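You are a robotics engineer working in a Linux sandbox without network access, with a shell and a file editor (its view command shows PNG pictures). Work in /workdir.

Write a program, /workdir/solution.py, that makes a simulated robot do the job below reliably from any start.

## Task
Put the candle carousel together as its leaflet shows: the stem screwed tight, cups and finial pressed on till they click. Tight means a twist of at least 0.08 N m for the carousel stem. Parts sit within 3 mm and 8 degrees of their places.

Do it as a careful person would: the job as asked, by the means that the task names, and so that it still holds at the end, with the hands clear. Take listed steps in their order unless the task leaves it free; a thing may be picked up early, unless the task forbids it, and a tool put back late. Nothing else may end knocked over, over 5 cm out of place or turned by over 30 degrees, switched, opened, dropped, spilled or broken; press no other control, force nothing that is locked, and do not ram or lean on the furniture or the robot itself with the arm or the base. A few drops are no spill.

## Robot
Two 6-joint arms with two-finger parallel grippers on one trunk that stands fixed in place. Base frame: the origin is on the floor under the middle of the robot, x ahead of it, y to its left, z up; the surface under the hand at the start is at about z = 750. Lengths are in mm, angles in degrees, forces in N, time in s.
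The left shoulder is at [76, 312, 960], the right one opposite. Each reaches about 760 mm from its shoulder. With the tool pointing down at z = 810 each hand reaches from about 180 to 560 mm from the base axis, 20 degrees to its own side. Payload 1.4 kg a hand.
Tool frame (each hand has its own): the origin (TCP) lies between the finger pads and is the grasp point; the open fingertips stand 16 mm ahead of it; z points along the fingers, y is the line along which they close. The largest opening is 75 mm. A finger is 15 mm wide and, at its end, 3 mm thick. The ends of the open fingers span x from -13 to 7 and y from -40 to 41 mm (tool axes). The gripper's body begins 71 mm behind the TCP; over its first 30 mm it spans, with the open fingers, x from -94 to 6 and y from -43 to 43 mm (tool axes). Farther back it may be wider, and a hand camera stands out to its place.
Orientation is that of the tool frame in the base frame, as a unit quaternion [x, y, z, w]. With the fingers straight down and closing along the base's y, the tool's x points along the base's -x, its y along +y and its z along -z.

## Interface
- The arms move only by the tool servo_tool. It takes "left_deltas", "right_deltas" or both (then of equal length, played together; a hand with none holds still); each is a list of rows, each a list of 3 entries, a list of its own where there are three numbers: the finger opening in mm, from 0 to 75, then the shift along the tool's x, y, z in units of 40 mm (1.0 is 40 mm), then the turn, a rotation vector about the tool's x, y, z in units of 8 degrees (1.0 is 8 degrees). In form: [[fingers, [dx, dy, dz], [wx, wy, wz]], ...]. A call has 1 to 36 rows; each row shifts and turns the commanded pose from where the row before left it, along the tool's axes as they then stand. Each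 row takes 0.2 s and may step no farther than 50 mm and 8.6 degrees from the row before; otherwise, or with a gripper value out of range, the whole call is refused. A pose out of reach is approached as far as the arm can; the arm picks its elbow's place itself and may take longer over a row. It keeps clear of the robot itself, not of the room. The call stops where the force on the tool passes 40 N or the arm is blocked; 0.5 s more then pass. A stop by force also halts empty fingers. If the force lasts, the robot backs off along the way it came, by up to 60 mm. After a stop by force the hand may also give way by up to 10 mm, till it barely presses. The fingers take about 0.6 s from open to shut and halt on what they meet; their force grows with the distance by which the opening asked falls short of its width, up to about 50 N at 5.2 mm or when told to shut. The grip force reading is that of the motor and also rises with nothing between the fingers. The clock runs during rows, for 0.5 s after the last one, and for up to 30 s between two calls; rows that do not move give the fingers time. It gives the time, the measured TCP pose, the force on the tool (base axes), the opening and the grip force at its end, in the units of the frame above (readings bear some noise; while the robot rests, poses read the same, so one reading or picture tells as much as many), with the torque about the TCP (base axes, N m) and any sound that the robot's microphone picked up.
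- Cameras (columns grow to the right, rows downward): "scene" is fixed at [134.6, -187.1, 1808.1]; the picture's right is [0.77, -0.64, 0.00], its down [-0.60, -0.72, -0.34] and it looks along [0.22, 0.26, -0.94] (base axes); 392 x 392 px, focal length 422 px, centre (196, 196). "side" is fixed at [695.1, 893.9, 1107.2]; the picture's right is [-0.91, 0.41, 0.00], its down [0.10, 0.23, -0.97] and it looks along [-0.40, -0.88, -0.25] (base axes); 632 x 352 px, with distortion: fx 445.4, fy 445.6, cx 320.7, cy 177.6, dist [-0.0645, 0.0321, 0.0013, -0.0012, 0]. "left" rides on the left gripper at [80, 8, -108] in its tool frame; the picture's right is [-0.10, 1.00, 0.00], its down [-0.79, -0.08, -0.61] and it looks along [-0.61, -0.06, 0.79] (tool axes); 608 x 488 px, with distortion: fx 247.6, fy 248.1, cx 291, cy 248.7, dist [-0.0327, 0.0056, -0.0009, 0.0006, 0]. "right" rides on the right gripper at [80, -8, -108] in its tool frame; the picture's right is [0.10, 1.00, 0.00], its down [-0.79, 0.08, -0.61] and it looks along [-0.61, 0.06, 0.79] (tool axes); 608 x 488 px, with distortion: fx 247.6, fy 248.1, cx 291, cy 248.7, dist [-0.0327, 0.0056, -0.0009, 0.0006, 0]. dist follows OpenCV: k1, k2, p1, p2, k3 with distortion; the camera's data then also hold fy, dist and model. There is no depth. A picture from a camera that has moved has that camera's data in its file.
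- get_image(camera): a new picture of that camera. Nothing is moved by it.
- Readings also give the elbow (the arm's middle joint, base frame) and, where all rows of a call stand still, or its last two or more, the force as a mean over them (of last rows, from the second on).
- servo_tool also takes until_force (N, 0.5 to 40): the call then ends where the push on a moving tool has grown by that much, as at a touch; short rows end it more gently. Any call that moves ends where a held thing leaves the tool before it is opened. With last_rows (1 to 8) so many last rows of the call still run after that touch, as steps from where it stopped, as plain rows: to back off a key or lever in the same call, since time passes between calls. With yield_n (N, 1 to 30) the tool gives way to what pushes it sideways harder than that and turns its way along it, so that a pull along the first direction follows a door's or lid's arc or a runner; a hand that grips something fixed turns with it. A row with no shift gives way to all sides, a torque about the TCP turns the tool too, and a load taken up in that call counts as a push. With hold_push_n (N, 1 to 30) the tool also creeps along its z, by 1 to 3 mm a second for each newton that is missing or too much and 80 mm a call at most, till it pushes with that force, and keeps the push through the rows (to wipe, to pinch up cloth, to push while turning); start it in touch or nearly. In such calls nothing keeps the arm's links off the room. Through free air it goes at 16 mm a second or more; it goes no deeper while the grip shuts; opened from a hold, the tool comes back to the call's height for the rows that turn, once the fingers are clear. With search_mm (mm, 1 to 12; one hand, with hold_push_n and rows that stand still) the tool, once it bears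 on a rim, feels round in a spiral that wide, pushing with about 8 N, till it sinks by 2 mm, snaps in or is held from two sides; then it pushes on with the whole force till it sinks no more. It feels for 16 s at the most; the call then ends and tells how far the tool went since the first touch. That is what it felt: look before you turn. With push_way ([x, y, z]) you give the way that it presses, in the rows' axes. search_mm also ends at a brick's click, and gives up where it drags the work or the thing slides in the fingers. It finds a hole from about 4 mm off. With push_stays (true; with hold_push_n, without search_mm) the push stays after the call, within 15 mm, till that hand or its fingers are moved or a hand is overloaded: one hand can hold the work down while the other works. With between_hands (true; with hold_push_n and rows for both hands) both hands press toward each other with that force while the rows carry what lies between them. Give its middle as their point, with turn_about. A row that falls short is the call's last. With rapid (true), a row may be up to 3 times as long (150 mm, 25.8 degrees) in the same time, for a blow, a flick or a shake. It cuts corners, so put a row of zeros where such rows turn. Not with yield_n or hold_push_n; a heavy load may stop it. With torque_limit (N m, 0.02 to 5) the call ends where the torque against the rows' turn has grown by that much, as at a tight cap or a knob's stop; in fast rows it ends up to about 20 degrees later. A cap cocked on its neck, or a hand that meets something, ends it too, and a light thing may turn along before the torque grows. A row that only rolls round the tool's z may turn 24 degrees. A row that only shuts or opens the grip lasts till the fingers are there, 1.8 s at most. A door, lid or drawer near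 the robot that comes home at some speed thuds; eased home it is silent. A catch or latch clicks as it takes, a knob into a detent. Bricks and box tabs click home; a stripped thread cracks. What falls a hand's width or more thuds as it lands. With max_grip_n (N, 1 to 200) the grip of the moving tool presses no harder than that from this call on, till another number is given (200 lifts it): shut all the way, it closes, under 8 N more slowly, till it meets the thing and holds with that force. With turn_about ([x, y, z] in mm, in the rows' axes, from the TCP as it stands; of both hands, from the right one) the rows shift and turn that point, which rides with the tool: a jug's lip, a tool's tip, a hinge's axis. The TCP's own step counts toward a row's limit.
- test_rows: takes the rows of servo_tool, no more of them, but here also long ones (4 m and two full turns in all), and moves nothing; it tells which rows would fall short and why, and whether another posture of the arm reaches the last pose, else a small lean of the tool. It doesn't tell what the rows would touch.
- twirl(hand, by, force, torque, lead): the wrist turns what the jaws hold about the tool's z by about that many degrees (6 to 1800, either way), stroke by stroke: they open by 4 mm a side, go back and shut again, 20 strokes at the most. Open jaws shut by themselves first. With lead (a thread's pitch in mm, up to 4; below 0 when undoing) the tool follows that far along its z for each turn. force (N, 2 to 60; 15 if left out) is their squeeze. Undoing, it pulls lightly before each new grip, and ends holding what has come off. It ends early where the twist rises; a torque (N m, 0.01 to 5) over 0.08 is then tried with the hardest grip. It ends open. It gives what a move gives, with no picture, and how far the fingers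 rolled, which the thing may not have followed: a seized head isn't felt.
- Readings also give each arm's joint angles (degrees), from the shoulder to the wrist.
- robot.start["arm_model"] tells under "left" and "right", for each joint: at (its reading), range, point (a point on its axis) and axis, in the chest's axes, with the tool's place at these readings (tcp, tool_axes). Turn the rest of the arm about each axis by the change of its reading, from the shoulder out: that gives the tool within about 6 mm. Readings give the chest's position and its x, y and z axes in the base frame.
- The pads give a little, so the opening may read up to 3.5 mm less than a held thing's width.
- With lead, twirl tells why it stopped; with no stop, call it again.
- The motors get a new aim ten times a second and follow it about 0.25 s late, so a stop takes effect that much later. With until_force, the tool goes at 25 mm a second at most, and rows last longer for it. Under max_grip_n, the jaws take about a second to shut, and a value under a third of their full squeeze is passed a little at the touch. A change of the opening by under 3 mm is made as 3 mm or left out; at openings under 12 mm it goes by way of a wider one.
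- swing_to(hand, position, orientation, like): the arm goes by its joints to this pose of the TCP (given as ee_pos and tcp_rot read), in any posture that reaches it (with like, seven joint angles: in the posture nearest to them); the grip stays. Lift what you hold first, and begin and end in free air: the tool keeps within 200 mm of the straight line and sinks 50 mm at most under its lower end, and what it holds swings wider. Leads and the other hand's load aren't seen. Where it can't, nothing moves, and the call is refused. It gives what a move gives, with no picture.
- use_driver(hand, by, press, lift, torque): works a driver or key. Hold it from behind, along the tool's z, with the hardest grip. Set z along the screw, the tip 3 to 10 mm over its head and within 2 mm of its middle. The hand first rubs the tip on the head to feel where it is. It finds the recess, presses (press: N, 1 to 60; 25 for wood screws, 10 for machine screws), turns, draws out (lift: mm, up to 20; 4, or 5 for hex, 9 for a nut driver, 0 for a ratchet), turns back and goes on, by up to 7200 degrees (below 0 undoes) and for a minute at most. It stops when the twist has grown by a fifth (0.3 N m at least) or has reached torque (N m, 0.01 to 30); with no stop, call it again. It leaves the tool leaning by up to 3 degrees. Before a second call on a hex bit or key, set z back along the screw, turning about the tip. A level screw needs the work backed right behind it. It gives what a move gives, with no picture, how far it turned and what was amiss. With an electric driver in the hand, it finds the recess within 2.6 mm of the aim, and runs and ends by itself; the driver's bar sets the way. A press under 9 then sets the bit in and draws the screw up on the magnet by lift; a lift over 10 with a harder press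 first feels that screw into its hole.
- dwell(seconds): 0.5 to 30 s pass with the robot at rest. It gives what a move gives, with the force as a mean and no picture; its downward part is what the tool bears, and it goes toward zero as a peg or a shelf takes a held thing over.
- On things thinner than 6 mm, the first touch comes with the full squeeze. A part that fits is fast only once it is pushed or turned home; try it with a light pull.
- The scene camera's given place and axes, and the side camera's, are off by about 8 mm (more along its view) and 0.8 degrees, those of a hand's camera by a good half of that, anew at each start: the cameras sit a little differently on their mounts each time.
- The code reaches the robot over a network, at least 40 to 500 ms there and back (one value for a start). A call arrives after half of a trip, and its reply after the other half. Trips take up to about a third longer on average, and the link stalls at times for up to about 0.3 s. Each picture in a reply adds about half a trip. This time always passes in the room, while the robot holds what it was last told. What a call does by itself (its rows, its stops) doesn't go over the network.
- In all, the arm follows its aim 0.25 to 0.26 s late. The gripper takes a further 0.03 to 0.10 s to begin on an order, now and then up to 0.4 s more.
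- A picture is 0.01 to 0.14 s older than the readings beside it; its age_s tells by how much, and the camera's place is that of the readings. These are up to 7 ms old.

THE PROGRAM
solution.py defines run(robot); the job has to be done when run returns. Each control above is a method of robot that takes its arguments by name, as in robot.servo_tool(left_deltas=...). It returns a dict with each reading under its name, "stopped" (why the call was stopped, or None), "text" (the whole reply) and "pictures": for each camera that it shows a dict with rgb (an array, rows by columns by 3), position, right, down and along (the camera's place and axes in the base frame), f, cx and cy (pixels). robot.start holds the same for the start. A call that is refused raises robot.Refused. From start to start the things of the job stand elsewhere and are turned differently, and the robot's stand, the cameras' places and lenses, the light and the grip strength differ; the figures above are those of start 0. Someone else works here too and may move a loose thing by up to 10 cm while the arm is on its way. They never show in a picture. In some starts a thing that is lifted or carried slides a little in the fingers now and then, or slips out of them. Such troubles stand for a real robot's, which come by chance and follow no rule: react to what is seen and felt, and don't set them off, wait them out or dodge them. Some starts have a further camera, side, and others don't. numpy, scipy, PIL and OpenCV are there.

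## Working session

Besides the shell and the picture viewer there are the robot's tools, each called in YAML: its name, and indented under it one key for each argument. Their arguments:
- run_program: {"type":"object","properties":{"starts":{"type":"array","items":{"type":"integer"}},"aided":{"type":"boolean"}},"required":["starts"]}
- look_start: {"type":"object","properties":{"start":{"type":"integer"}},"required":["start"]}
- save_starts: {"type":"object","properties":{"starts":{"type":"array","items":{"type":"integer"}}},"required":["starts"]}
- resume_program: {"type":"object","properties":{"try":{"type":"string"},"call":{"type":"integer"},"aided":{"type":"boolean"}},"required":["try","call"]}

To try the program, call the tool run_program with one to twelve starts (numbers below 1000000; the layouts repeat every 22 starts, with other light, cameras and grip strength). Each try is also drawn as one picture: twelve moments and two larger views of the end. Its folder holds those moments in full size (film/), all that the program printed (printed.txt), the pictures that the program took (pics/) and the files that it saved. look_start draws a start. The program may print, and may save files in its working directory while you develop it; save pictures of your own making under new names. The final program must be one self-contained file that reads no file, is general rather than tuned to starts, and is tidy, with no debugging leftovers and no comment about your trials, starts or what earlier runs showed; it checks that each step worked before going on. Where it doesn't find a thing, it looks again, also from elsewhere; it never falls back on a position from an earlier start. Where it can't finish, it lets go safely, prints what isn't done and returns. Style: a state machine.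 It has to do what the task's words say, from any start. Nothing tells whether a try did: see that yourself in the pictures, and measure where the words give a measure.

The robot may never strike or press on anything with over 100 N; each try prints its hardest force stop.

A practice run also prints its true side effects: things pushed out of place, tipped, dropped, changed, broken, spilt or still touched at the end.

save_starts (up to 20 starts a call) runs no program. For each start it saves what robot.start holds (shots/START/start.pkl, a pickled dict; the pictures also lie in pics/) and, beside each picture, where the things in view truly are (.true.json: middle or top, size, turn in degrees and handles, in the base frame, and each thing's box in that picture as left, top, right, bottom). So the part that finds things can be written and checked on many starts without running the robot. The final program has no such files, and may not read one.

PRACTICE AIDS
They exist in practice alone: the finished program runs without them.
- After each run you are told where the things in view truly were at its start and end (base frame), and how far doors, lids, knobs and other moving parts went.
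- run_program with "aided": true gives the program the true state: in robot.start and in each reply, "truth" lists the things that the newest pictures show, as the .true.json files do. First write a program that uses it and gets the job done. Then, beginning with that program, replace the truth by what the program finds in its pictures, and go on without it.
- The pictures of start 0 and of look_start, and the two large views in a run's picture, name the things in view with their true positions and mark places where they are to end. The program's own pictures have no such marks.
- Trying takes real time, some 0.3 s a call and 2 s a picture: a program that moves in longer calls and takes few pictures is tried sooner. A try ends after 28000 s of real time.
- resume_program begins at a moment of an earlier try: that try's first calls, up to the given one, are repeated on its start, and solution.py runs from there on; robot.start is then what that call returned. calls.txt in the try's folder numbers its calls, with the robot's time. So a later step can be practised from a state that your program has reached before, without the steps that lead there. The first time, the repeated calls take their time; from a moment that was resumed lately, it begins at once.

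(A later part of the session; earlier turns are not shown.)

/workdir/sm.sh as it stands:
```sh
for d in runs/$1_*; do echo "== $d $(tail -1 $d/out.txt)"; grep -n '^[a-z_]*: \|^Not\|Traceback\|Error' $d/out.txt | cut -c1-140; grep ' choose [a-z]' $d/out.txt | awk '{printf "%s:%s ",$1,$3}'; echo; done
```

run_program:
  starts: [110,111,112,113,114,115,116,117,118,119,120,121]
  aided: true

```text
start 110: the program ran to its end; ended at 2110 s after 874 calls; force stops 0; side effects: none; picture: runs/040_start110/film.png
truly, at the start (base frame, mm): carousel plinth middle [484.0, 50.0, 766.0], turned -90.0 degrees; carousel candle middle [422.0, 325.0, 798.0], turned 90.0 degrees; carousel candle middle [512.0, 325.0, 798.0], turned 90.0 degrees; carousel candle middle [422.0, 375.0, 798.0], turned 90.0 degrees; carousel candle middle [512.0, 375.0, 798.0], turned 90.0 degrees; wooden fir tree middle [331.0, -255.0, 763.0], turned -90.0 degrees; wooden fir tree middle [427.0, -225.0, 795.0], turned -90.0 degrees; vane wheel middle [467.0, -145.0, 776.0], turned -90.0 degrees; candle cup middle [403.0, 188.0, 780.0], turned 44.0 degrees; candle cup middle [507.0, 210.0, 780.0], turned 90.0 degrees; candle cup middle [427.0, 270.0, 780.0], turned 90.0 degrees; candle cup middle [507.0, 270.0, 780.0], turned 90.0 degrees; carousel stem middle [427.0, -275.0, 836.0], turned -90.0 degrees; finial middle [586.0, -259.0, 758.0], turned 179.0 degrees; blue gym shorts middle [370.0, 748.0, 785.0], its own corners (two of the hem, then the upper outer ends) [[401.0, 791.0, 755.0], [303.0, 771.0, 755.0], [304.0, 809.0, 774.0], [380.0, 858.0, 756.0]], the middle of its top edge [284.0, 746.0, 807.0], 21% lying open; candle board middle [467.0, 295.0, 767.0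], turned 0.0 degrees
truly, at the end (base frame, mm): carousel plinth middle [483.0, 53.0, 766.0], turned -94.0 degrees; carousel candle middle [534.0, 97.0, 815.0], turned 27.0 degrees; carousel candle middle [439.0, 103.0, 815.0], turned 68.0 degrees; carousel candle middle [433.0, 8.0, 815.0], turned 48.0 degrees; carousel candle middle [528.0, 2.0, 815.0], turned 22.0 degrees; wooden fir tree middle [479.0, -18.0, 799.0], turned -25.0 degrees; wooden fir tree middle [488.0, 122.0, 799.0], turned -93.0 degrees; vane wheel middle [484.0, 53.0, 891.0], turned -83.0 degrees; candle cup middle [534.0, 98.0, 784.0], turned -127.0 degrees; candle cup middle [528.0, 2.0, 784.0], turned 125.0 degrees; candle cup middle [438.0, 103.0, 784.0], turned -102.0 degrees; candle cup middle [432.0, 8.0, 784.0], turned 37.0 degrees; carousel stem middle [483.0, 53.0, 841.0], turned -13.0 degrees; finial middle [483.0, 53.0, 917.0], turned -65.0 degrees; candle board middle [467.0, 295.0, 767.0], turned 0.0 degrees; trimmings board middle [467.0, -195.0, 762.0], turned -180.0 degrees

start 111: the program ran to its end; ended at 1988 s after 795 calls; force stops 0; side effects: none; picture: runs/040_start111/film.png
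truly, at the start (base frame, mm): carousel plinth middle [496.0, 41.0, 766.0], turned -88.0 degrees; carousel candle middle [422.0, 325.0, 798.0], turned 90.0 degrees; carousel candle middle [512.0, 325.0, 798.0], turned 90.0 degrees; carousel candle middle [422.0, 375.0, 798.0], turned 90.0 degrees; carousel candle middle [512.0, 375.0, 798.0], turned 90.0 degrees; wooden fir tree middle [480.0, -269.0, 795.0], turned 127.0 degrees; wooden fir tree middle [427.0, -225.0, 795.0], turned -90.0 degrees; vane wheel middle [467.0, -145.0, 776.0], turned -90.0 degrees; candle cup middle [453.0, 192.0, 780.0], turned 163.0 degrees; candle cup middle [401.0, 240.0, 780.0], turned -173.0 degrees; candle cup middle [450.0, 286.0, 780.0], turned 174.0 degrees; candle cup middle [507.0, 270.0, 780.0], turned 90.0 degrees; carousel stem middle [427.0, -275.0, 836.0], turned -90.0 degrees; finial middle [374.0, -253.0, 758.0], turned 138.0 degrees; candle board middle [467.0, 295.0, 767.0], turned 0.0 degrees; trimmings board middle [467.0, -195.0, 762.0], turned -180.0 degrees
truly, at the end (base frame, mm): carousel plinth middle [495.0, 41.0, 766.0], turned -91.0 degrees; carousel candle middle [447.0, -6.0, 815.0], turned 50.0 degrees; carousel candle middle [448.0, 90.0, 815.0], turned 70.0 degrees; carousel candle middle [542.0, -7.0, 815.0], turned 50.0 degrees; carousel candle middle [544.0, 88.0, 815.0], turned 39.0 degrees; wooden fir tree middle [494.0, -29.0, 799.0], turned 166.0 degrees; wooden fir tree middle [496.0, 110.0, 799.0], turned -92.0 degrees; vane wheel middle [495.0, 40.0, 891.0], turned -97.0 degrees; candle cup middle [542.0, -8.0, 784.0], turned 161.0 degrees; candle cup middle [544.0, 88.0, 784.0], turned 19.0 degrees; candle cup middle [446.0, -6.0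, 784.0], turned 161.0 degrees; candle cup middle [448.0, 90.0, 784.0], turned -88.0 degrees; carousel stem middle [495.0, 41.0, 841.0], turned -11.0 degrees; finial middle [495.0, 41.0, 917.0], turned -121.0 degrees; candle board middle [467.0, 295.0, 767.0], turned 0.0 degrees; trimmings board middle [467.0, -195.0, 762.0], turned -180.0 degrees

start 112: the program ran to its end; ended at 1807 s after 805 calls; force stops 0; side effects: none; picture: runs/040_start112/film.png
truly, at the start (base frame, mm): carousel plinth middle [484.0, 50.0, 766.0], turned -90.0 degrees; carousel candle middle [422.0, 325.0, 798.0], turned 90.0 degrees; carousel candle middle [512.0, 325.0, 798.0], turned 90.0 degrees; carousel candle middle [422.0, 375.0, 798.0], turned 90.0 degrees; carousel candle middle [512.0, 375.0, 798.0], turned 90.0 degrees; wooden fir tree middle [507.0, -275.0, 795.0], turned -90.0 degrees; wooden fir tree middle [427.0, -225.0, 795.0], turned -90.0 degrees; vane wheel middle [467.0, -145.0, 776.0], turned -90.0 degrees; candle cup middle [429.0, 161.0, 765.0], turned 57.0 degrees; candle cup middle [492.0, 191.0, 780.0], turned 171.0 degrees; candle cup middle [427.0, 270.0, 780.0], turned 90.0 degrees; candle cup middle [507.0, 270.0, 780.0], turned 90.0 degrees; carousel stem middle [427.0, -275.0, 836.0], turned -90.0 degrees; finial middle [371.0, -253.0, 758.0], turned 169.0 degrees; candle board middle [467.0, 295.0, 767.0], turned 0.0 degrees; trimmings board middle [467.0, -195.0, 762.0], turned -180.0 degrees
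truly, at the end (base frame, mm): carousel plinth middle [482.0, 50.0, 766.0], turned -93.0 degrees; carousel candle middle [432.0, 5.0, 815.0], turned -2.0 degrees; carousel candle middle [533.0, 96.0, 815.0], turned 51.0 degrees; carousel candle middle [528.0, 0.0, 815.0], turned 50.0 degrees; carousel candle middle [437.0, 100.0, 815.0], turned 50.0 degrees; wooden fir tree middle [479.0, -20.0, 799.0], turned -52.0 degrees; wooden fir tree middle [486.0, 120.0, 799.0], turned -83.0 degrees; vane wheel middle [483.0, 50.0, 891.0], turned -84.0 degrees; candle cup middle [432.0, 4.0, 784.0], turned -89.0 degrees; candle cup middle [437.0, 100.0, 784.0], turned 3.0 degrees; candle cup middle [533.0, 95.0, 784.0], turned -101.0 degrees; candle cup middle [528.0, -1.0, 784.0], turned 6.0 degrees; carousel stem middle [482.0, 50.0, 841.0], turned -52.0 degrees; finial middle [482.0, 50.0, 917.0], turned -80.0 degrees; candle board middle [467.0, 295.0, 767.0], turned 0.0 degrees; trimmings board middle [467.0, -195.0, 762.0], turned 180.0 degrees

start 113: the program ran to its end; ended at 2158 s after 949 calls; force stops 0; side effects: none; picture: runs/040_start113/film.png
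truly, at the start (base frame, mm): carousel plinth middle [515.0, 104.0, 766.0], turned -95.0 degrees; carousel candle middle [422.0, 375.0, 798.0], turned 90.0 degrees; carousel candle middle [512.0, 375.0, 798.0], turned 90.0 degrees; carousel candle middle [422.0, 425.0, 798.0], turned 90.0 degrees; carousel candle middle [512.0, 425.0, 798.0], turned 90.0 degrees; wooden fir tree middle [507.0, -225.0, 795.0], turned -90.0 degrees; wooden fir tree middle [427.0, -175.0, 795.0], turned -90.0 degrees; vane wheel middle [467.0, -95.0, 776.0], turned -90.0 degrees; candle cup middle [394.0, 264.0, 780.0], turned 86.0 degrees; candle cup middle [507.0, 260.0, 780.0], turned 90.0 degrees; candle cup middle [427.0, 320.0, 780.0], turned 90.0 degrees; candle cup middle [481.0, 314.0, 780.0], turned -121.0 degrees; carousel stem middle [427.0, -225.0, 836.0], turned -90.0 degrees; finial middle [507.0, -175.0, 781.0], turned -90.0 degrees; candle board middle [467.0, 345.0, 767.0], turned 0.0 degrees; blue gym shorts middle [370.0, 798.0, 785.0], its own corners (two of the hem, then the upper outer ends) [[401.0, 841.0, 755.0], [303.0, 821.0, 755.0], [304.0, 859.0, 774.0], [380.0, 908.0, 756.0]], the middle of its top edge [284.0, 796.0, 807.0], 21% lying open
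truly, at the end (base frame, mm): carousel plinth middle [513.0, 106.0, 766.0], turned -100.0 degrees; carousel candle middle [568.0, 146.0, 815.0], turned 10.0 degrees; carousel candle middle [458.0, 67.0, 815.0], turned 42.0 degrees; carousel candle middle [474.0, 162.0, 815.0], turned 161.0 degrees; carousel candle middle [553.0, 51.0, 815.0], turned 11.0 degrees; wooden fir tree middle [502.0, 37.0, 799.0], turned -59.0 degrees; wooden fir tree middle [524.0, 175.0, 799.0], turned -70.0 degrees; vane wheel middle [513.0, 107.0, 891.0], turned -96.0 degrees; candle cup middle [457.0, 67.0, 784.0], turned -43.0 degrees; candle cup middle [552.0, 51.0, 784.0], turned 61.0 degrees; candle cup middle [473.0, 162.0, 784.0], turned -123.0 degrees; candle cup middle [568.0, 146.0, 784.0], turned 180.0 degrees; carousel stem middle [513.0, 106.0, 841.0], turned -40.0 degrees; finial middle [513.0, 106.0, 917.0], turned -77.0 degrees; candle board middle [467.0, 345.0, 767.0], turned 0.0 degrees; trimmings board middle [467.0, -145.0, 762.0], turned -180.0 degrees

start 114: the program ran to its end; ended at 1754 s after 772 calls; force stops 0; side effects: none; picture: runs/040_start114/film.png
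truly, at the start (base frame, mm): carousel plinth middle [491.0, 97.0, 766.0], turned -90.0 degrees; carousel candle middle [422.0, 375.0, 798.0], turned 90.0 degrees; carousel candle middle [512.0, 375.0, 798.0], turned 90.0 degrees; carousel candle middle [422.0, 425.0, 798.0], turned 90.0 degrees; carousel candle middle [512.0, 425.0, 798.0], turned 90.0 degrees; wooden fir tree middle [469.0, -216.0, 795.0], turned -97.0 degrees; wooden fir tree middle [427.0, -175.0, 795.0], turned -90.0 degrees; vane wheel middle [467.0, -95.0, 776.0], turned -90.0 degrees; candle cup middle [396.0, 220.0, 766.0], turned -177.0 degrees; candle cup middle [507.0, 260.0, 780.0], turned 90.0 degrees; candle cup middle [372.0, 312.0, 765.0], turned 77.0 degrees; candle cup middle [509.0, 307.0, 780.0], turned -97.0 degrees; carousel stem middle [427.0, -225.0, 836.0], turned -90.0 degrees; finial middle [621.0, -211.0, 758.0], turned 0.0 degrees; candle board middle [467.0, 345.0, 767.0], turned 0.0 degrees; blue gym shorts middle [370.0, 798.0, 785.0], its own corners (two of the hem, then the upper outer ends) [[401.0, 841.0, 755.0], [303.0, 821.0, 755.0], [304.0, 859.0, 774.0], [380.0, 908.0, 756.0]], the middle of its top edge [284.0, 796.0, 807.0], 21% lying open
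truly, at the end (base frame, mm): carousel plinth middle [490.0, 99.0, 766.0], turned -94.0 degrees; carousel candle middle [439.0, 55.0, 815.0], turned 36.0 degrees; carousel candle middle [446.0, 151.0, 815.0], turned 44.0 degrees; carousel candle middle [534.0, 48.0, 815.0], turned 56.0 degrees; carousel candle middle [541.0, 144.0, 815.0], turned 36.0 degrees; wooden fir tree middle [486.0, 29.0, 799.0], turned -71.0 degrees; wooden fir tree middle [495.0, 169.0, 799.0], turned -55.0 degrees; vane wheel middle [490.0, 99.0, 891.0], turned -61.0 degrees; candle cup middle [439.0, 55.0, 784.0], turned -119.0 degrees; candle cup middle [535.0, 48.0, 784.0], turned 46.0 degrees; candle cup middle [446.0, 151.0, 784.0], turned 133.0 degrees; candle cup middle [541.0, 144.0, 784.0], turned 89.0 degrees; carousel stem middle [490.0, 99.0, 841.0], turned -55.0 degrees; finial middle [490.0, 99.0, 917.0], turned -6.0 degrees; candle board middle [467.0, 345.0, 767.0], turned 0.0 degrees; trimmings board middle [467.0, -145.0, 762.0], turned 180.0 degrees

start 115: the program ran to its end; ended at 2058 s after 795 calls; force stops 0; side effects: none; picture: runs/040_start115/film.png
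truly, at the start (base frame, mm): carousel plinth middle [484.0, 100.0, 766.0], turned -90.0 degrees; carousel candle middle [428.0, 375.0, 798.0], turned 88.0 degrees; carousel candle middle [518.0, 372.0, 798.0], turned 88.0 degrees; carousel candle middle [429.0, 425.0, 798.0], turned 88.0 degrees; carousel candle middle [519.0, 422.0, 798.0], turned 88.0 degrees; wooden fir tree middle [522.0, -169.0, 795.0], turned -98.0 degrees; wooden fir tree middle [427.0, -175.0, 795.0], turned -90.0 degrees; vane wheel middle [467.0, -77.0, 776.0], turned -14.0 degrees; candle cup middle [404.0, 242.0, 780.0], turned 67.0 degrees; candle cup middle [476.0, 218.0, 766.0], turned 9.0 degrees; candle cup middle [400.0, 309.0, 780.0], turned -176.0 degrees; candle cup middle [486.0, 328.0, 780.0], turned 130.0 degrees; carousel stem middle [427.0, -225.0, 836.0], turned -90.0 degrees; finial middle [465.0, -187.0, 774.0], turned 35.0 degrees; trimmings board middle [467.0, -145.0, 762.0], turned -180.0 degrees; candle board middle [472.0, 344.0, 767.0], turned -2.0 degrees
truly, at the end (base frame, mm): carousel plinth middle [482.0, 101.0, 766.0], turned -94.0 degrees; carousel candle middle [438.0, 153.0, 815.0], turned 94.0 degrees; carousel candle middle [431.0, 57.0, 815.0], turned -26.0 degrees; carousel candle middle [527.0, 51.0, 815.0], turned 44.0 degrees; carousel candle middle [534.0, 146.0, 815.0], turned 14.0 degrees; wooden fir tree middle [478.0, 32.0, 799.0], turned -71.0 degrees; wooden fir tree middle [487.0, 171.0, 799.0], turned -55.0 degrees; vane wheel middle [483.0, 101.0, 891.0], turned -20.0 degrees; candle cup middle [437.0, 153.0, 784.0], turned -127.0 degrees; candle cup middle [431.0, 57.0, 784.0], turned 143.0 degrees; candle cup middle [533.0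, 146.0, 784.0], turned -11.0 degrees; candle cup middle [527.0, 50.0, 784.0], turned 71.0 degrees; carousel stem middle [482.0, 101.0, 841.0], turned -15.0 degrees; finial middle [482.0, 101.0, 917.0], turned 176.0 degrees; candle board middle [472.0, 344.0, 767.0], turned -2.0 degrees; trimmings board middle [467.0, -145.0, 762.0], turned 180.0 degrees

start 116: the program ran to its end; ended at 1958 s after 826 calls; force stops 0; side effects: none; picture: runs/040_start116/film.png
truly, at the start (base frame, mm): carousel plinth middle [483.0, 44.0, 766.0], turned -91.0 degrees; carousel candle middle [472.0, 325.0, 798.0], turned 90.0 degrees; carousel candle middle [562.0, 325.0, 798.0], turned 90.0 degrees; carousel candle middle [472.0, 375.0, 798.0], turned 90.0 degrees; carousel candle middle [562.0, 375.0, 798.0], turned 90.0 degrees; wooden fir tree middle [557.0, -275.0, 795.0], turned -90.0 degrees; wooden fir tree middle [477.0, -225.0, 795.0], turned -90.0 degrees; vane wheel middle [517.0, -145.0, 776.0], turned -90.0 degrees; candle cup middle [506.0, 212.0, 780.0], turned 135.0 degrees; candle cup middle [448.0, 219.0, 780.0], turned 9.0 degrees; candle cup middle [453.0, 280.0, 780.0], turned 41.0 degrees; candle cup middle [557.0, 270.0, 780.0], turned 90.0 degrees; carousel stem middle [477.0, -275.0, 836.0], turned -90.0 degrees; finial middle [615.0, -245.0, 758.0], turned -41.0 degrees; blue gym shorts middle [420.0, 748.0, 785.0], its own corners (two of the hem, then the upper outer ends) [[451.0, 791.0, 755.0], [353.0, 771.0, 755.0], [354.0, 809.0, 774.0], [430.0, 858.0, 756.0]], the middle of its top edge [334.0, 746.0, 807.0], 21% lying open; candle board middle [517.0, 295.0, 767.0], turned 0.0 degrees
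truly, at the end (base frame, mm): carousel plinth middle [480.0, 44.0, 766.0], turned -95.0 degrees; carousel candle middle [524.0, -8.0, 815.0], turned 34.0 degrees; carousel candle middle [429.0, 0.0, 815.0], turned 55.0 degrees; carousel candle middle [437.0, 95.0, 815.0], turned 54.0 degrees; carousel candle middle [533.0, 87.0, 815.0], turned 25.0 degrees; wooden fir tree middle [475.0, -26.0, 799.0], turned -36.0 degrees; wooden fir tree middle [487.0, 114.0, 799.0], turned -85.0 degrees; vane wheel middle [481.0, 44.0, 891.0], turned -31.0 degrees; candle cup middle [437.0, 96.0, 784.0], turned -80.0 degrees; candle cup middle [524.0, -8.0, 784.0], turned -1.0 degrees; candle cup middle [532.0, 87.0, 784.0], turned -145.0 degrees; candle cup middle [428.0, 0.0, 784.0], turned 97.0 degrees; carousel stem middle [480.0, 44.0, 841.0], turned -6.0 degrees; finial middle [480.0, 44.0, 917.0], turned -9.0 degrees; candle board middle [517.0, 295.0, 767.0], turned 0.0 degrees; trimmings board middle [517.0, -195.0, 762.0], turned 180.0 degrees

start 117: the program ran to its end; ended at 2427 s after 894 calls; force stops 0; side effects: none; picture: runs/040_start117/film.png
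truly, at the start (base frame, mm): carousel plinth middle [500.0, 94.0, 766.0], turned -89.0 degrees; carousel candle middle [425.0, 379.0, 798.0], turned 92.0 degrees; carousel candle middle [515.0, 382.0, 798.0], turned 92.0 degrees; carousel candle middle [423.0, 429.0, 798.0], turned 92.0 degrees; carousel candle middle [513.0, 432.0, 798.0], turned 92.0 degrees; wooden fir tree middle [583.0, -145.0, 763.0], turned -103.0 degrees; wooden fir tree middle [427.0, -175.0, 795.0], turned -90.0 degrees; vane wheel middle [467.0, -95.0, 776.0], turned -90.0 degrees; candle cup middle [416.0, 223.0, 766.0], turned -2.0 degrees; candle cup middle [488.0, 214.0, 764.0], turned 126.0 degrees; candle cup middle [456.0, 330.0, 780.0], turned 90.0 degrees; candle cup middle [511.0, 327.0, 780.0], turned 92.0 degrees; carousel stem middle [427.0, -225.0, 836.0], turned -90.0 degrees; finial middle [471.0, -188.0, 774.0], turned 56.0 degrees; trimmings board middle [467.0, -145.0, 762.0], turned -180.0 degrees; candle board middle [470.0, 351.0, 767.0], turned 2.0 degrees
truly, at the end (base frame, mm): carousel plinth middle [498.0, 92.0, 766.0], turned -94.0 degrees; carousel candle middle [447.0, 47.0, 815.0], turned 49.0 degrees; carousel candle middle [453.0, 142.0, 815.0], turned 99.0 degrees; carousel candle middle [550.0, 137.0, 815.0], turned 10.0 degrees; carousel candle middle [543.0, 41.0, 815.0], turned 19.0 degrees; wooden fir tree middle [494.0, 21.0, 799.0], turned 166.0 degrees; wooden fir tree middle [503.0, 161.0, 799.0], turned -93.0 degrees; vane wheel middle [498.0, 91.0, 891.0], turned -111.0 degrees; candle cup middle [453.0, 142.0, 784.0], turned 54.0 degrees; candle cup middle [447.0, 47.0, 784.0], turned 178.0 degrees; candle cup middle [543.0, 41.0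, 784.0], turned -56.0 degrees; candle cup middle [549.0, 136.0, 784.0], turned -91.0 degrees; carousel stem middle [498.0, 92.0, 841.0], turned -52.0 degrees; finial middle [498.0, 92.0, 917.0], turned -165.0 degrees; candle board middle [470.0, 351.0, 767.0], turned 2.0 degrees; trimmings board middle [467.0, -145.0, 762.0], turned 180.0 degrees

start 118: the program ran to its end; ended at 1890 s after 774 calls; force stops 0; side effects: none; picture: runs/040_start118/film.png
truly, at the start (base frame, mm): carousel plinth middle [522.0, -52.0, 766.0], turned -83.0 degrees; carousel candle middle [422.0, 225.0, 798.0], turned 90.0 degrees; carousel candle middle [512.0, 225.0, 798.0], turned 90.0 degrees; carousel candle middle [422.0, 275.0, 798.0], turned 90.0 degrees; carousel candle middle [512.0, 275.0, 798.0], turned 90.0 degrees; wooden fir tree middle [536.0, -341.0, 795.0], turned -175.0 degrees; wooden fir tree middle [427.0, -325.0, 795.0], turned -90.0 degrees; vane wheel middle [431.0, -235.0, 776.0], turned 178.0 degrees; candle cup middle [418.0, 90.0, 780.0], turned 73.0 degrees; candle cup middle [480.0, 103.0, 780.0], turned -156.0 degrees; candle cup middle [427.0, 170.0, 780.0], turned 90.0 degrees; candle cup middle [507.0, 170.0, 780.0], turned 90.0 degrees; carousel stem middle [427.0, -375.0, 836.0], turned -90.0 degrees; finial middle [542.0, -249.0, 774.0], turned -144.0 degrees; trimmings board middle [467.0, -295.0, 762.0], turned -180.0 degrees; blue gym shorts middle [370.0, 648.0, 785.0], its own corners (two of the hem, then the upper outer ends) [[401.0, 691.0, 755.0], [303.0, 671.0, 755.0], [304.0, 709.0, 774.0], [380.0, 758.0, 756.0]], the middle of its top edge [284.0, 646.0, 807.0], 21% lying open
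truly, at the end (base frame, mm): carousel plinth middle [522.0, -52.0, 766.0], turned -84.0 degrees; carousel candle middle [575.0, -95.0, 815.0], turned 85.0 degrees; carousel candle middle [566.0, 1.0, 815.0], turned 57.0 degrees; carousel candle middle [470.0, -9.0, 815.0], turned 87.0 degrees; carousel candle middle [480.0, -104.0, 815.0], turned 58.0 degrees; wooden fir tree middle [530.0, -121.0, 799.0], turned -156.0 degrees; wooden fir tree middle [515.0, 17.0, 799.0], turned -83.0 degrees; vane wheel middle [522.0, -53.0, 891.0], turned 162.0 degrees; candle cup middle [575.0, -95.0, 784.0], turned 68.0 degrees; candle cup middle [565.0, 1.0, 784.0], turned -169.0 degrees; candle cup middle [470.0, -9.0, 784.0], turned -90.0 degrees; candle cup middle [479.0, -104.0, 784.0], turned 61.0 degrees; carousel stem middle [522.0, -52.0, 841.0], turned -13.0 degrees; finial middle [522.0, -52.0, 917.0], turned -174.0 degrees; trimmings board middle [467.0, -295.0, 762.0], turned -180.0 degrees; blue gym shorts middle [370.0, 648.0, 785.0], its own corners (two of the hem, then the upper outer ends) [[401.0, 691.0, 755.0], [303.0, 671.0, 755.0], [304.0, 709.0, 774.0], [380.0, 758.0, 756.0]], the middle of its top edge [284.0, 646.0, 807.0], 21% lying open

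start 119: the program ran to its end; ended at 1804 s after 786 calls; force stops 0; side effects: none; picture: runs/040_start119/film.png
truly, at the start (base frame, mm): carousel plinth middle [484.0, 50.0, 766.0], turned -90.0 degrees; carousel candle middle [422.0, 325.0, 798.0], turned 90.0 degrees; carousel candle middle [512.0, 325.0, 798.0], turned 90.0 degrees; carousel candle middle [422.0, 375.0, 798.0], turned 90.0 degrees; carousel candle middle [512.0, 375.0, 798.0], turned 90.0 degrees; wooden fir tree middle [477.0, -272.0, 795.0], turned -7.0 degrees; wooden fir tree middle [427.0, -225.0, 795.0], turned -90.0 degrees; vane wheel middle [467.0, -145.0, 776.0], turned -90.0 degrees; candle cup middle [394.0, 207.0, 780.0], turned -84.0 degrees; candle cup middle [396.0, 258.0, 780.0], turned 179.0 degrees; candle cup middle [457.0, 285.0, 780.0], turned 157.0 degrees; candle cup middle [447.0, 208.0, 780.0], turned 122.0 degrees; carousel stem middle [427.0, -275.0, 836.0], turned -90.0 degrees; finial middle [565.0, -132.0, 758.0], turned 26.0 degrees; trimmings board middle [467.0, -195.0, 762.0], turned -180.0 degrees; candle board middle [467.0, 295.0, 767.0], turned 0.0 degrees
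truly, at the end (base frame, mm): carousel plinth middle [480.0, 53.0, 766.0], turned -96.0 degrees; carousel candle middle [523.0, 1.0, 815.0], turned 66.0 degrees; carousel candle middle [427.0, 11.0, 815.0], turned 56.0 degrees; carousel candle middle [533.0, 96.0, 815.0], turned 36.0 degrees; carousel candle middle [438.0, 106.0, 815.0], turned 56.0 degrees; wooden fir tree middle [473.0, -16.0, 799.0], turned 48.0 degrees; wooden fir tree middle [488.0, 122.0, 799.0], turned -94.0 degrees; vane wheel middle [480.0, 53.0, 891.0], turned -87.0 degrees; candle cup middle [523.0, 0.0, 784.0], turned -49.0 degrees; candle cup middle [438.0, 106.0, 784.0], turned -15.0 degrees; candle cup middle [427.0, 11.0, 784.0], turned 141.0 degrees; candle cup middle [533.0, 96.0, 784.0], turned -64.0 degrees; carousel stem middle [480.0, 53.0, 841.0], turned -15.0 degrees; finial middle [480.0, 53.0, 917.0], turned 171.0 degrees; candle board middle [467.0, 295.0, 767.0], turned 0.0 degrees; trimmings board middle [467.0, -195.0, 762.0], turned -180.0 degrees

start 120: the program ran to its end; ended at 1704 s after 765 calls; force stops 0; side effects: none; picture: runs/040_start120/film.png
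truly, at the start (base frame, mm): carousel plinth middle [463.0, 49.0, 766.0], turned 95.0 degrees; carousel candle middle [472.0, 325.0, 798.0], turned 90.0 degrees; carousel candle middle [562.0, 325.0, 798.0], turned 90.0 degrees; carousel candle middle [472.0, 375.0, 798.0], turned 90.0 degrees; carousel candle middle [562.0, 375.0, 798.0], turned 90.0 degrees; wooden fir tree middle [381.0, -205.0, 763.0], turned -85.0 degrees; wooden fir tree middle [384.0, -106.0, 763.0], turned 100.0 degrees; vane wheel middle [517.0, -145.0, 776.0], turned -90.0 degrees; candle cup middle [445.0, 244.0, 780.0], turned -169.0 degrees; candle cup middle [528.0, 216.0, 780.0], turned -146.0 degrees; candle cup middle [505.0, 278.0, 780.0], turned -120.0 degrees; candle cup middle [557.0, 270.0, 780.0], turned 90.0 degrees; carousel stem middle [477.0, -275.0, 836.0], turned -90.0 degrees; finial middle [557.0, -225.0, 781.0], turned -90.0 degrees; blue gym shorts middle [420.0, 748.0, 785.0], its own corners (two of the hem, then the upper outer ends) [[451.0, 791.0, 755.0], [353.0, 771.0, 755.0], [354.0, 809.0, 774.0], [430.0, 858.0, 756.0]], the middle of its top edge [334.0, 746.0, 807.0], 21% lying open; shallow washing basket middle [410.0, 740.0, 772.0], turned 0.0 degrees
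truly, at the end (base frame, mm): carousel plinth middle [461.0, 50.0, 766.0], turned 93.0 degrees; carousel candle middle [416.0, 0.0, 815.0], turned -57.0 degrees; carousel candle middle [411.0, 96.0, 815.0], turned 55.0 degrees; carousel candle middle [511.0, 5.0, 815.0], turned 73.0 degrees; carousel candle middle [507.0, 100.0, 815.0], turned 33.0 degrees; wooden fir tree middle [458.0, 119.0, 799.0], turned 40.0 degrees; wooden fir tree middle [465.0, -20.0, 799.0], turned -118.0 degrees; vane wheel middle [461.0, 49.0, 891.0], turned -117.0 degrees; candle cup middle [507.0, 100.0, 784.0], turned -166.0 degrees; candle cup middle [416.0, 0.0, 784.0], turned 137.0 degrees; candle cup middle [512.0, 5.0, 784.0], turned -169.0 degrees; candle cup middle [411.0, 95.0, 784.0], turned -85.0 degrees; carousel stem middle [461.0, 50.0, 841.0], turned -27.0 degrees; finial middle [461.0, 50.0, 917.0], turned -27.0 degrees; candle board middle [517.0, 295.0, 767.0], turned 0.0 degrees; trimmings board middle [517.0, -195.0, 762.0], turned -180.0 degrees

start 121: the program ran to its end; ended at 2011 s after 820 calls; force stops 0; side effects: none; picture: runs/040_start121/film.png
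truly, at the start (base frame, mm): carousel plinth middle [468.0, 94.0, 766.0], turned 87.0 degrees; carousel candle middle [422.0, 375.0, 798.0], turned 90.0 degrees; carousel candle middle [512.0, 375.0, 798.0], turned 90.0 degrees; carousel candle middle [422.0, 425.0, 798.0], turned 90.0 degrees; carousel candle middle [512.0, 425.0, 798.0], turned 90.0 degrees; wooden fir tree middle [507.0, -225.0, 795.0], turned -90.0 degrees; wooden fir tree middle [427.0, -175.0, 795.0], turned -90.0 degrees; vane wheel middle [467.0, -95.0, 776.0], turned -90.0 degrees; candle cup middle [393.0, 256.0, 780.0], turned -40.0 degrees; candle cup middle [507.0, 260.0, 780.0], turned 90.0 degrees; candle cup middle [377.0, 330.0, 766.0], turned -94.0 degrees; candle cup middle [501.0, 332.0, 780.0], turned 48.0 degrees; carousel stem middle [427.0, -225.0, 836.0], turned -90.0 degrees; finial middle [507.0, -175.0, 781.0], turned -90.0 degrees; candle board middle [467.0, 345.0, 767.0], turned 0.0 degrees; trimmings board middle [467.0, -145.0, 762.0], turned -180.0 degrees
truly, at the end (base frame, mm): carousel plinth middle [467.0, 96.0, 766.0], turned 83.0 degrees; carousel candle middle [425.0, 150.0, 815.0], turned -137.0 degrees; carousel candle middle [413.0, 55.0, 815.0], turned 7.0 degrees; carousel candle middle [509.0, 43.0, 815.0], turned 82.0 degrees; carousel candle middle [520.0, 138.0, 815.0], turned 32.0 degrees; wooden fir tree middle [459.0, 27.0, 799.0], turned -47.0 degrees; wooden fir tree middle [476.0, 165.0, 799.0], turned -76.0 degrees; vane wheel middle [467.0, 96.0, 891.0], turned -48.0 degrees; candle cup middle [520.0, 138.0, 784.0], turned 133.0 degrees; candle cup middle [509.0, 42.0, 784.0], turned 57.0 degrees; candle cup middle [414.0, 54.0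, 784.0], turned 133.0 degrees; candle cup middle [425.0, 149.0, 784.0], turned -149.0 degrees; carousel stem middle [467.0, 96.0, 841.0], turned -17.0 degrees; finial middle [467.0, 96.0, 917.0], turned -69.0 degrees; candle board middle [467.0, 345.0, 767.0], turned 0.0 degrees; trimmings board middle [467.0, -145.0, 762.0], turned 180.0 degrees
```

```bash
cd /workdir; ls; ls src; wc -l src/*.py; cat mk.sh; cat aid.py; cat x11.py; sh sm.sh 040
```

```text
aid.py
calls.py
cl.py
core.py
dbg.py
det0.pkl
det1.pkl
det10.pkl
det11.pkl
det12.pkl
det13.pkl
det14.pkl
det15.pkl
det16.pkl
det17.pkl
det18.pkl
det19.pkl
det2.pkl
det20.pkl
det21.pkl
det3.pkl
det4.pkl
det5.pkl
det6.pkl
det7.pkl
det8.pkl
det9.pkl
dr.sh
drift.py
e1.py
e2.py
e3.py
ed.py
fits.pkl
fl.sh
g0.pkl
g0.txt
g1.pkl
g1.txt
gauges.pkl
h_job_old.txt
harness.py
jlog.py
lg.py
lib0.py
mk.sh
mont.py
obs.pkl
off.py
pics
runs
shapefit.py
shots
sm.sh
snap.py
solution.py
src
st.py
start0
sv.py
t1.py
t10.py
t11.py
t12.py
t13.py
t14.py
t15.py
t16.py
t17.py
t18.py
t19.py
t2.py
t20.py
t21.py
t22.py
t23.py
t24.py
t25.py
t25a.txt
t25b.txt
t3.py
t30.py
t31.py
t4.py
t40.py
t41.py
t42.py
t43.py
t44.py
t45.py
t46.py
t47.py
t47a.txt
t47b.txt
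t48.py
t49.py
t5.py
t50.py
t51.py
t52.py
t53.py
t54.py
t55.py
t56.py
t57.py
t6.py
t60.py
t61.py
t62.py
t63.py
t64.py
t65.py
t66.py
t7.py
t70.py
t71.py
t72.py
t73.py
t74.py
t75.py
t76.py
t77.py
t78.py
t79.py
t8.py
t80.py
t81.py
t82.py
t9.py
t9b.py
tab.py
tr.py
v1.png
v2.png
vis0.py
x1.py
x10.py
x11.py
x12.py
x13.py
x14.py
x2.py
x3.py
x4.py
x5.py
x6.py
x7.py
x8.py
x9.py
xlib.py
a_geom.py
b_shapes.py
c_vision.py
d_arm.py
e_calib.py
f_scene.py
fz_find.py
g_plan.py
h_job.py
   101 src/a_geom.py
   246 src/b_shapes.py
   241 src/c_vision.py
   359 src/d_arm.py
    58 src/e_calib.py
   235 src/f_scene.py
   124 src/fz_find.py
   207 src/g_plan.py
   732 src/h_job.py
  2303 total
cat $(ls src/*.py | LC_ALL=C sort) > core.py
if [ -n "$1" ]; then cat core.py harness.py $@ > solution.py; fi
KIND={'carousel candle':CANDLES,'carousel stem':STEMS,'candle cup':CUPS,'wooden fir tree':TREES,'vane wheel':WHEELS,'finial':FINIALS}
def desc(m):
    if m is None: return 'NONE'
    f=lambda T:'%d/%d'%(bearing(T[:3,2]) if abs(T[2,2])<.999 else 0,angle_between(T[:3,2],-Z))
    return '%s c%.0f l%d a%d %s>%s'%(m.arm.side[0],m.cost,angle_between(m.hold.held[:3,2],-Z)*np.sign(m.hold.held[0,2]),m.hold.point[2],f(m.pick),f(m.place))
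def vlog(views): return [({k:w for k,w in v.picture.items() if k!='rgb'},v.camera,[(h.side,h.width,m) for h,m in v.hands]) for v in views]
def note(job,*a,views=None,part=None,survey=None):
    r=job.robot; tr=''
    if survey is not None: LOG.append(dict(views=vlog(survey),plinth=job.scene.plinth,truth=r.start.get('truth'),marks=dict(job.calibration.marks),sheet=job.scene.sheet,loose=[(t.kind.name,t.pose) for t in job.scene.loose]))
    if views is not None:
        K=[k for k in KIND.values() if k.name==a[1]][0] if a[0]=='check' else job.thing.kind
        LOG.append((r.n,a[0],vlog(views),K.name,part,job.scene.plinth,[(t.kind.name,t.pose) for t in job.scene.fitted]))
        T=[t for t in r.truth or [] if KIND.get(t['name']) is K]; P=[t for t in r.truth or [] if 'plinth' in t['name']]
        if T:
            t=min(T,key=lambda t:length(t['centre']-apply(part,K.middle))); tr='T %s %d %d'%([int(c) for c in t['centre']],t['yaw'],t['tilt'])
        if P: tr+=' P %s %d'%([int(c) for c in P[0]['centre'][:2]],P[0]['yaw'])
    print(r.n,*a,tr)
class Saver(pickle.Pickler):
    def persistent_id(s,o):
        if isinstance(o,Spy): return 'robot'
        if isinstance(o,type) and o.__module__==Job.__module__: return ('class',o.__name__)
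        if isinstance(o,Kind): return o.name
        if isinstance(o,Step): return LEAFLET.index(o)
        if isinstance(o,np.ndarray) and o.size>100000: return 'big'
        if isinstance(o,Hand): return ('hand',o.side,o.width)
def mark(job,state):
    import io
    if state in ('choose','carry','search','recover','watch','review','press'):
        f=io.BytesIO(); Saver(f).dump({**job.__dict__,'views':[]}); LOG.append(dict(n=job.robot.n,state=state,job=f.getvalue()))
    if state not in ('turn','regrip','enter','aim'): print(job.robot.n,'>',state,'cpu %d'%time.process_time())
    if STOP(job,state): raise SystemExit
def revive(blob,robot):
    import io
    class L(pickle.Unpickler):
        def persistent_load(s,p):
            if p=='robot': return robot
            if p=='big': return np.zeros((488,608,3),np.uint8)
            if isinstance(p,int): return LEAFLET[p]
            if isinstance(p,tuple): return globals()[p[1]] if p[0]=='class' else Hand(p[1],p[2])
            return [k for k in KIND.values() if k.name==p][0]
    job=Job.__new__(Job); job.__dict__=L(io.BytesIO(blob)).load()
    if job.arm.laden is not None: job.arm.laden=Hand(job.arm.side,job.arm.width,apply(job.held,job.thing.kind.points))
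    return job
def experiment(robot):
    try: Job(robot).run()
    except SystemExit: pass
    print('end cpu',time.process_time())
STOP=lambda job,state:False
STOP=lambda job,state:job.robot.n>1700
== runs/040_start110 end cpu 330.942039296
252:sink: out of reach
329:enter: the way to the seat is barred
352:carry: stopped in row 10 (right hand): the held thing left the tool; the commanded pose is now the measured one
34:choose 34:stem 312:choose 312:cup 352:choose 352:cup 408:choose 408:cup 437:choose 437:cup 470:choose 470:tree 509:choose 509:tree 552:choose 552:candle 590:choose 590:candle 642:choose 642:candle 675:choose 675:candle 712:choose 712:candle 746:choose 746:vane 815:choose 815:finial 839:choose 839:finial 867:choose 
== runs/040_start111 end cpu 312.276137682
32:choose 32:stem 289:choose 289:cup 321:choose 321:cup 390:choose 390:cup 422:choose 422:cup 457:choose 457:tree 504:choose 504:tree 544:choose 544:candle 580:choose 580:candle 616:choose 616:candle 650:choose 650:candle 685:choose 685:vane 722:choose 722:finial 753:choose 753:finial 787:choose 
== runs/040_start112 end cpu 296.364194332
320:grasp: the fingers have missed the finial
34:choose 34:stem 328:choose 328:cup 366:choose 366:cup 401:choose 401:cup 433:choose 433:cup 469:choose 469:tree 503:choose 503:tree 537:choose 537:candle 575:choose 575:candle 613:choose 613:candle 652:choose 652:candle 687:choose 687:vane 739:choose 739:finial 763:choose 763:finial 798:choose 
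== runs/040_start113 end cpu 313.668148221
101:grasp: the fingers have missed the cup
31:choose 31:stem 406:choose 406:cup 423:choose 423:cup 438:choose 438:cup 472:choose 472:cup 533:choose 533:cup 570:choose 570:cup 599:choose 599:cup 626:choose 626:tree 671:choose 671:tree 706:choose 706:candle 747:choose 747:candle 797:choose 797:candle 831:choose 831:candle 873:choose 873:vane 910:choose 910:finial 942:choose 
== runs/040_start114 end cpu 289.620518231
31:choose 31:stem 304:choose 304:cup 336:choose 336:cup 373:choose 373:cup 401:choose 401:cup 433:choose 433:tree 468:choose 468:tree 506:choose 506:candle 540:choose 540:candle 576:choose 576:candle 617:choose 617:candle 656:choose 656:vane 691:choose 691:finial 712:choose 712:finial 763:choose 
== runs/040_start115 end cpu 339.038415746
169:carry: stopped in row 5 (right hand): the held thing left the tool; the commanded pose is now the measured one
32:choose 32:stem 312:choose 312:cup 339:choose 339:cup 387:choose 387:cup 414:choose 414:cup 437:choose 437:cup 461:choose 461:cup 480:choose 480:cup 511:choose 511:tree 544:choose 544:tree 579:choose 579:candle 615:choose 615:candle 648:choose 648:candle 684:choose 684:candle 721:choose 721:vane 753:choose 753:finial 786:choose 
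== runs/040_start116 end cpu 328.791367181
32:choose 32:stem 296:choose 296:cup 325:choose 325:cup 361:choose 361:cup 369:choose 369:cup 404:choose 404:cup 441:choose 441:tree 506:choose 506:tree 542:choose 542:candle 586:choose 586:candle 634:choose 634:candle 674:choose 674:candle 713:choose 713:vane 759:choose 759:finial 786:choose 786:finial 818:choose 
== runs/040_start117 end cpu 417.136091979
107:carry: stopped in row 5 (left hand): the held thing left the tool; the commanded pose is now the measured one
155:grasp: stopped in row 5 (left hand): the held thing left the tool; the commanded pose is now the measured one
220:carry: stopped in row 12 (right hand): the held thing left the tool; the commanded pose is now the measured one
40:choose 40:stem 312:choose 312:cup 333:choose 333:cup 361:choose 361:cup 370:choose 370:cup 388:choose 388:cup 417:choose 417:cup 447:choose 447:cup 469:choose 469:cup 493:choose 493:cup 503:choose 503:cup 522:choose 522:cup 552:choose 552:tree 592:choose 592:tree 616:choose 616:tree 650:choose 650:candle 685:choose 685:candle 718:choose 718:candle 754:choose 754:candle 802:choose 802:vane 834:choose 834:finial 856:choose 856:finial 886:choose 
== runs/040_start118 end cpu 288.407322594
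32:choose 32:stem 301:choose 301:cup 337:choose 337:cup 372:choose 372:cup 398:choose 398:cup 430:choose 430:tree 473:choose 473:tree 510:choose 510:candle 547:choose 547:candle 581:choose 581:candle 615:choose 615:candle 651:choose 651:vane 689:choose 689:finial 724:choose 724:finial 766:choose 
== runs/040_start119 end cpu 290.749740627
32:choose 32:stem 344:choose 344:cup 386:choose 386:cup 423:choose 423:cup 464:choose 464:cup 496:choose 496:tree 530:choose 530:tree 577:choose 577:candle 611:choose 611:candle 643:choose 643:candle 683:choose 683:candle 717:choose 717:vane 748:choose 748:finial 777:choose 
== runs/040_start120 end cpu 284.109614928
32:choose 32:stem 290:choose 290:cup 323:choose 323:cup 354:choose 354:cup 385:choose 385:cup 422:choose 422:tree 504:choose 504:tree 545:choose 545:candle 580:choose 580:candle 614:choose 614:candle 655:choose 655:candle 692:choose 692:vane 727:choose 727:finial 757:choose 
== runs/040_start121 end cpu 327.818832117
77:choose 77:stem 342:choose 342:cup 371:choose 371:cup 426:choose 426:cup 456:choose 456:cup 496:choose 496:tree 536:choose 536:tree 576:choose 576:candle 617:choose 617:candle 650:choose 650:candle 689:choose 689:candle 730:choose 730:vane 777:choose 777:finial 812:choose 
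```

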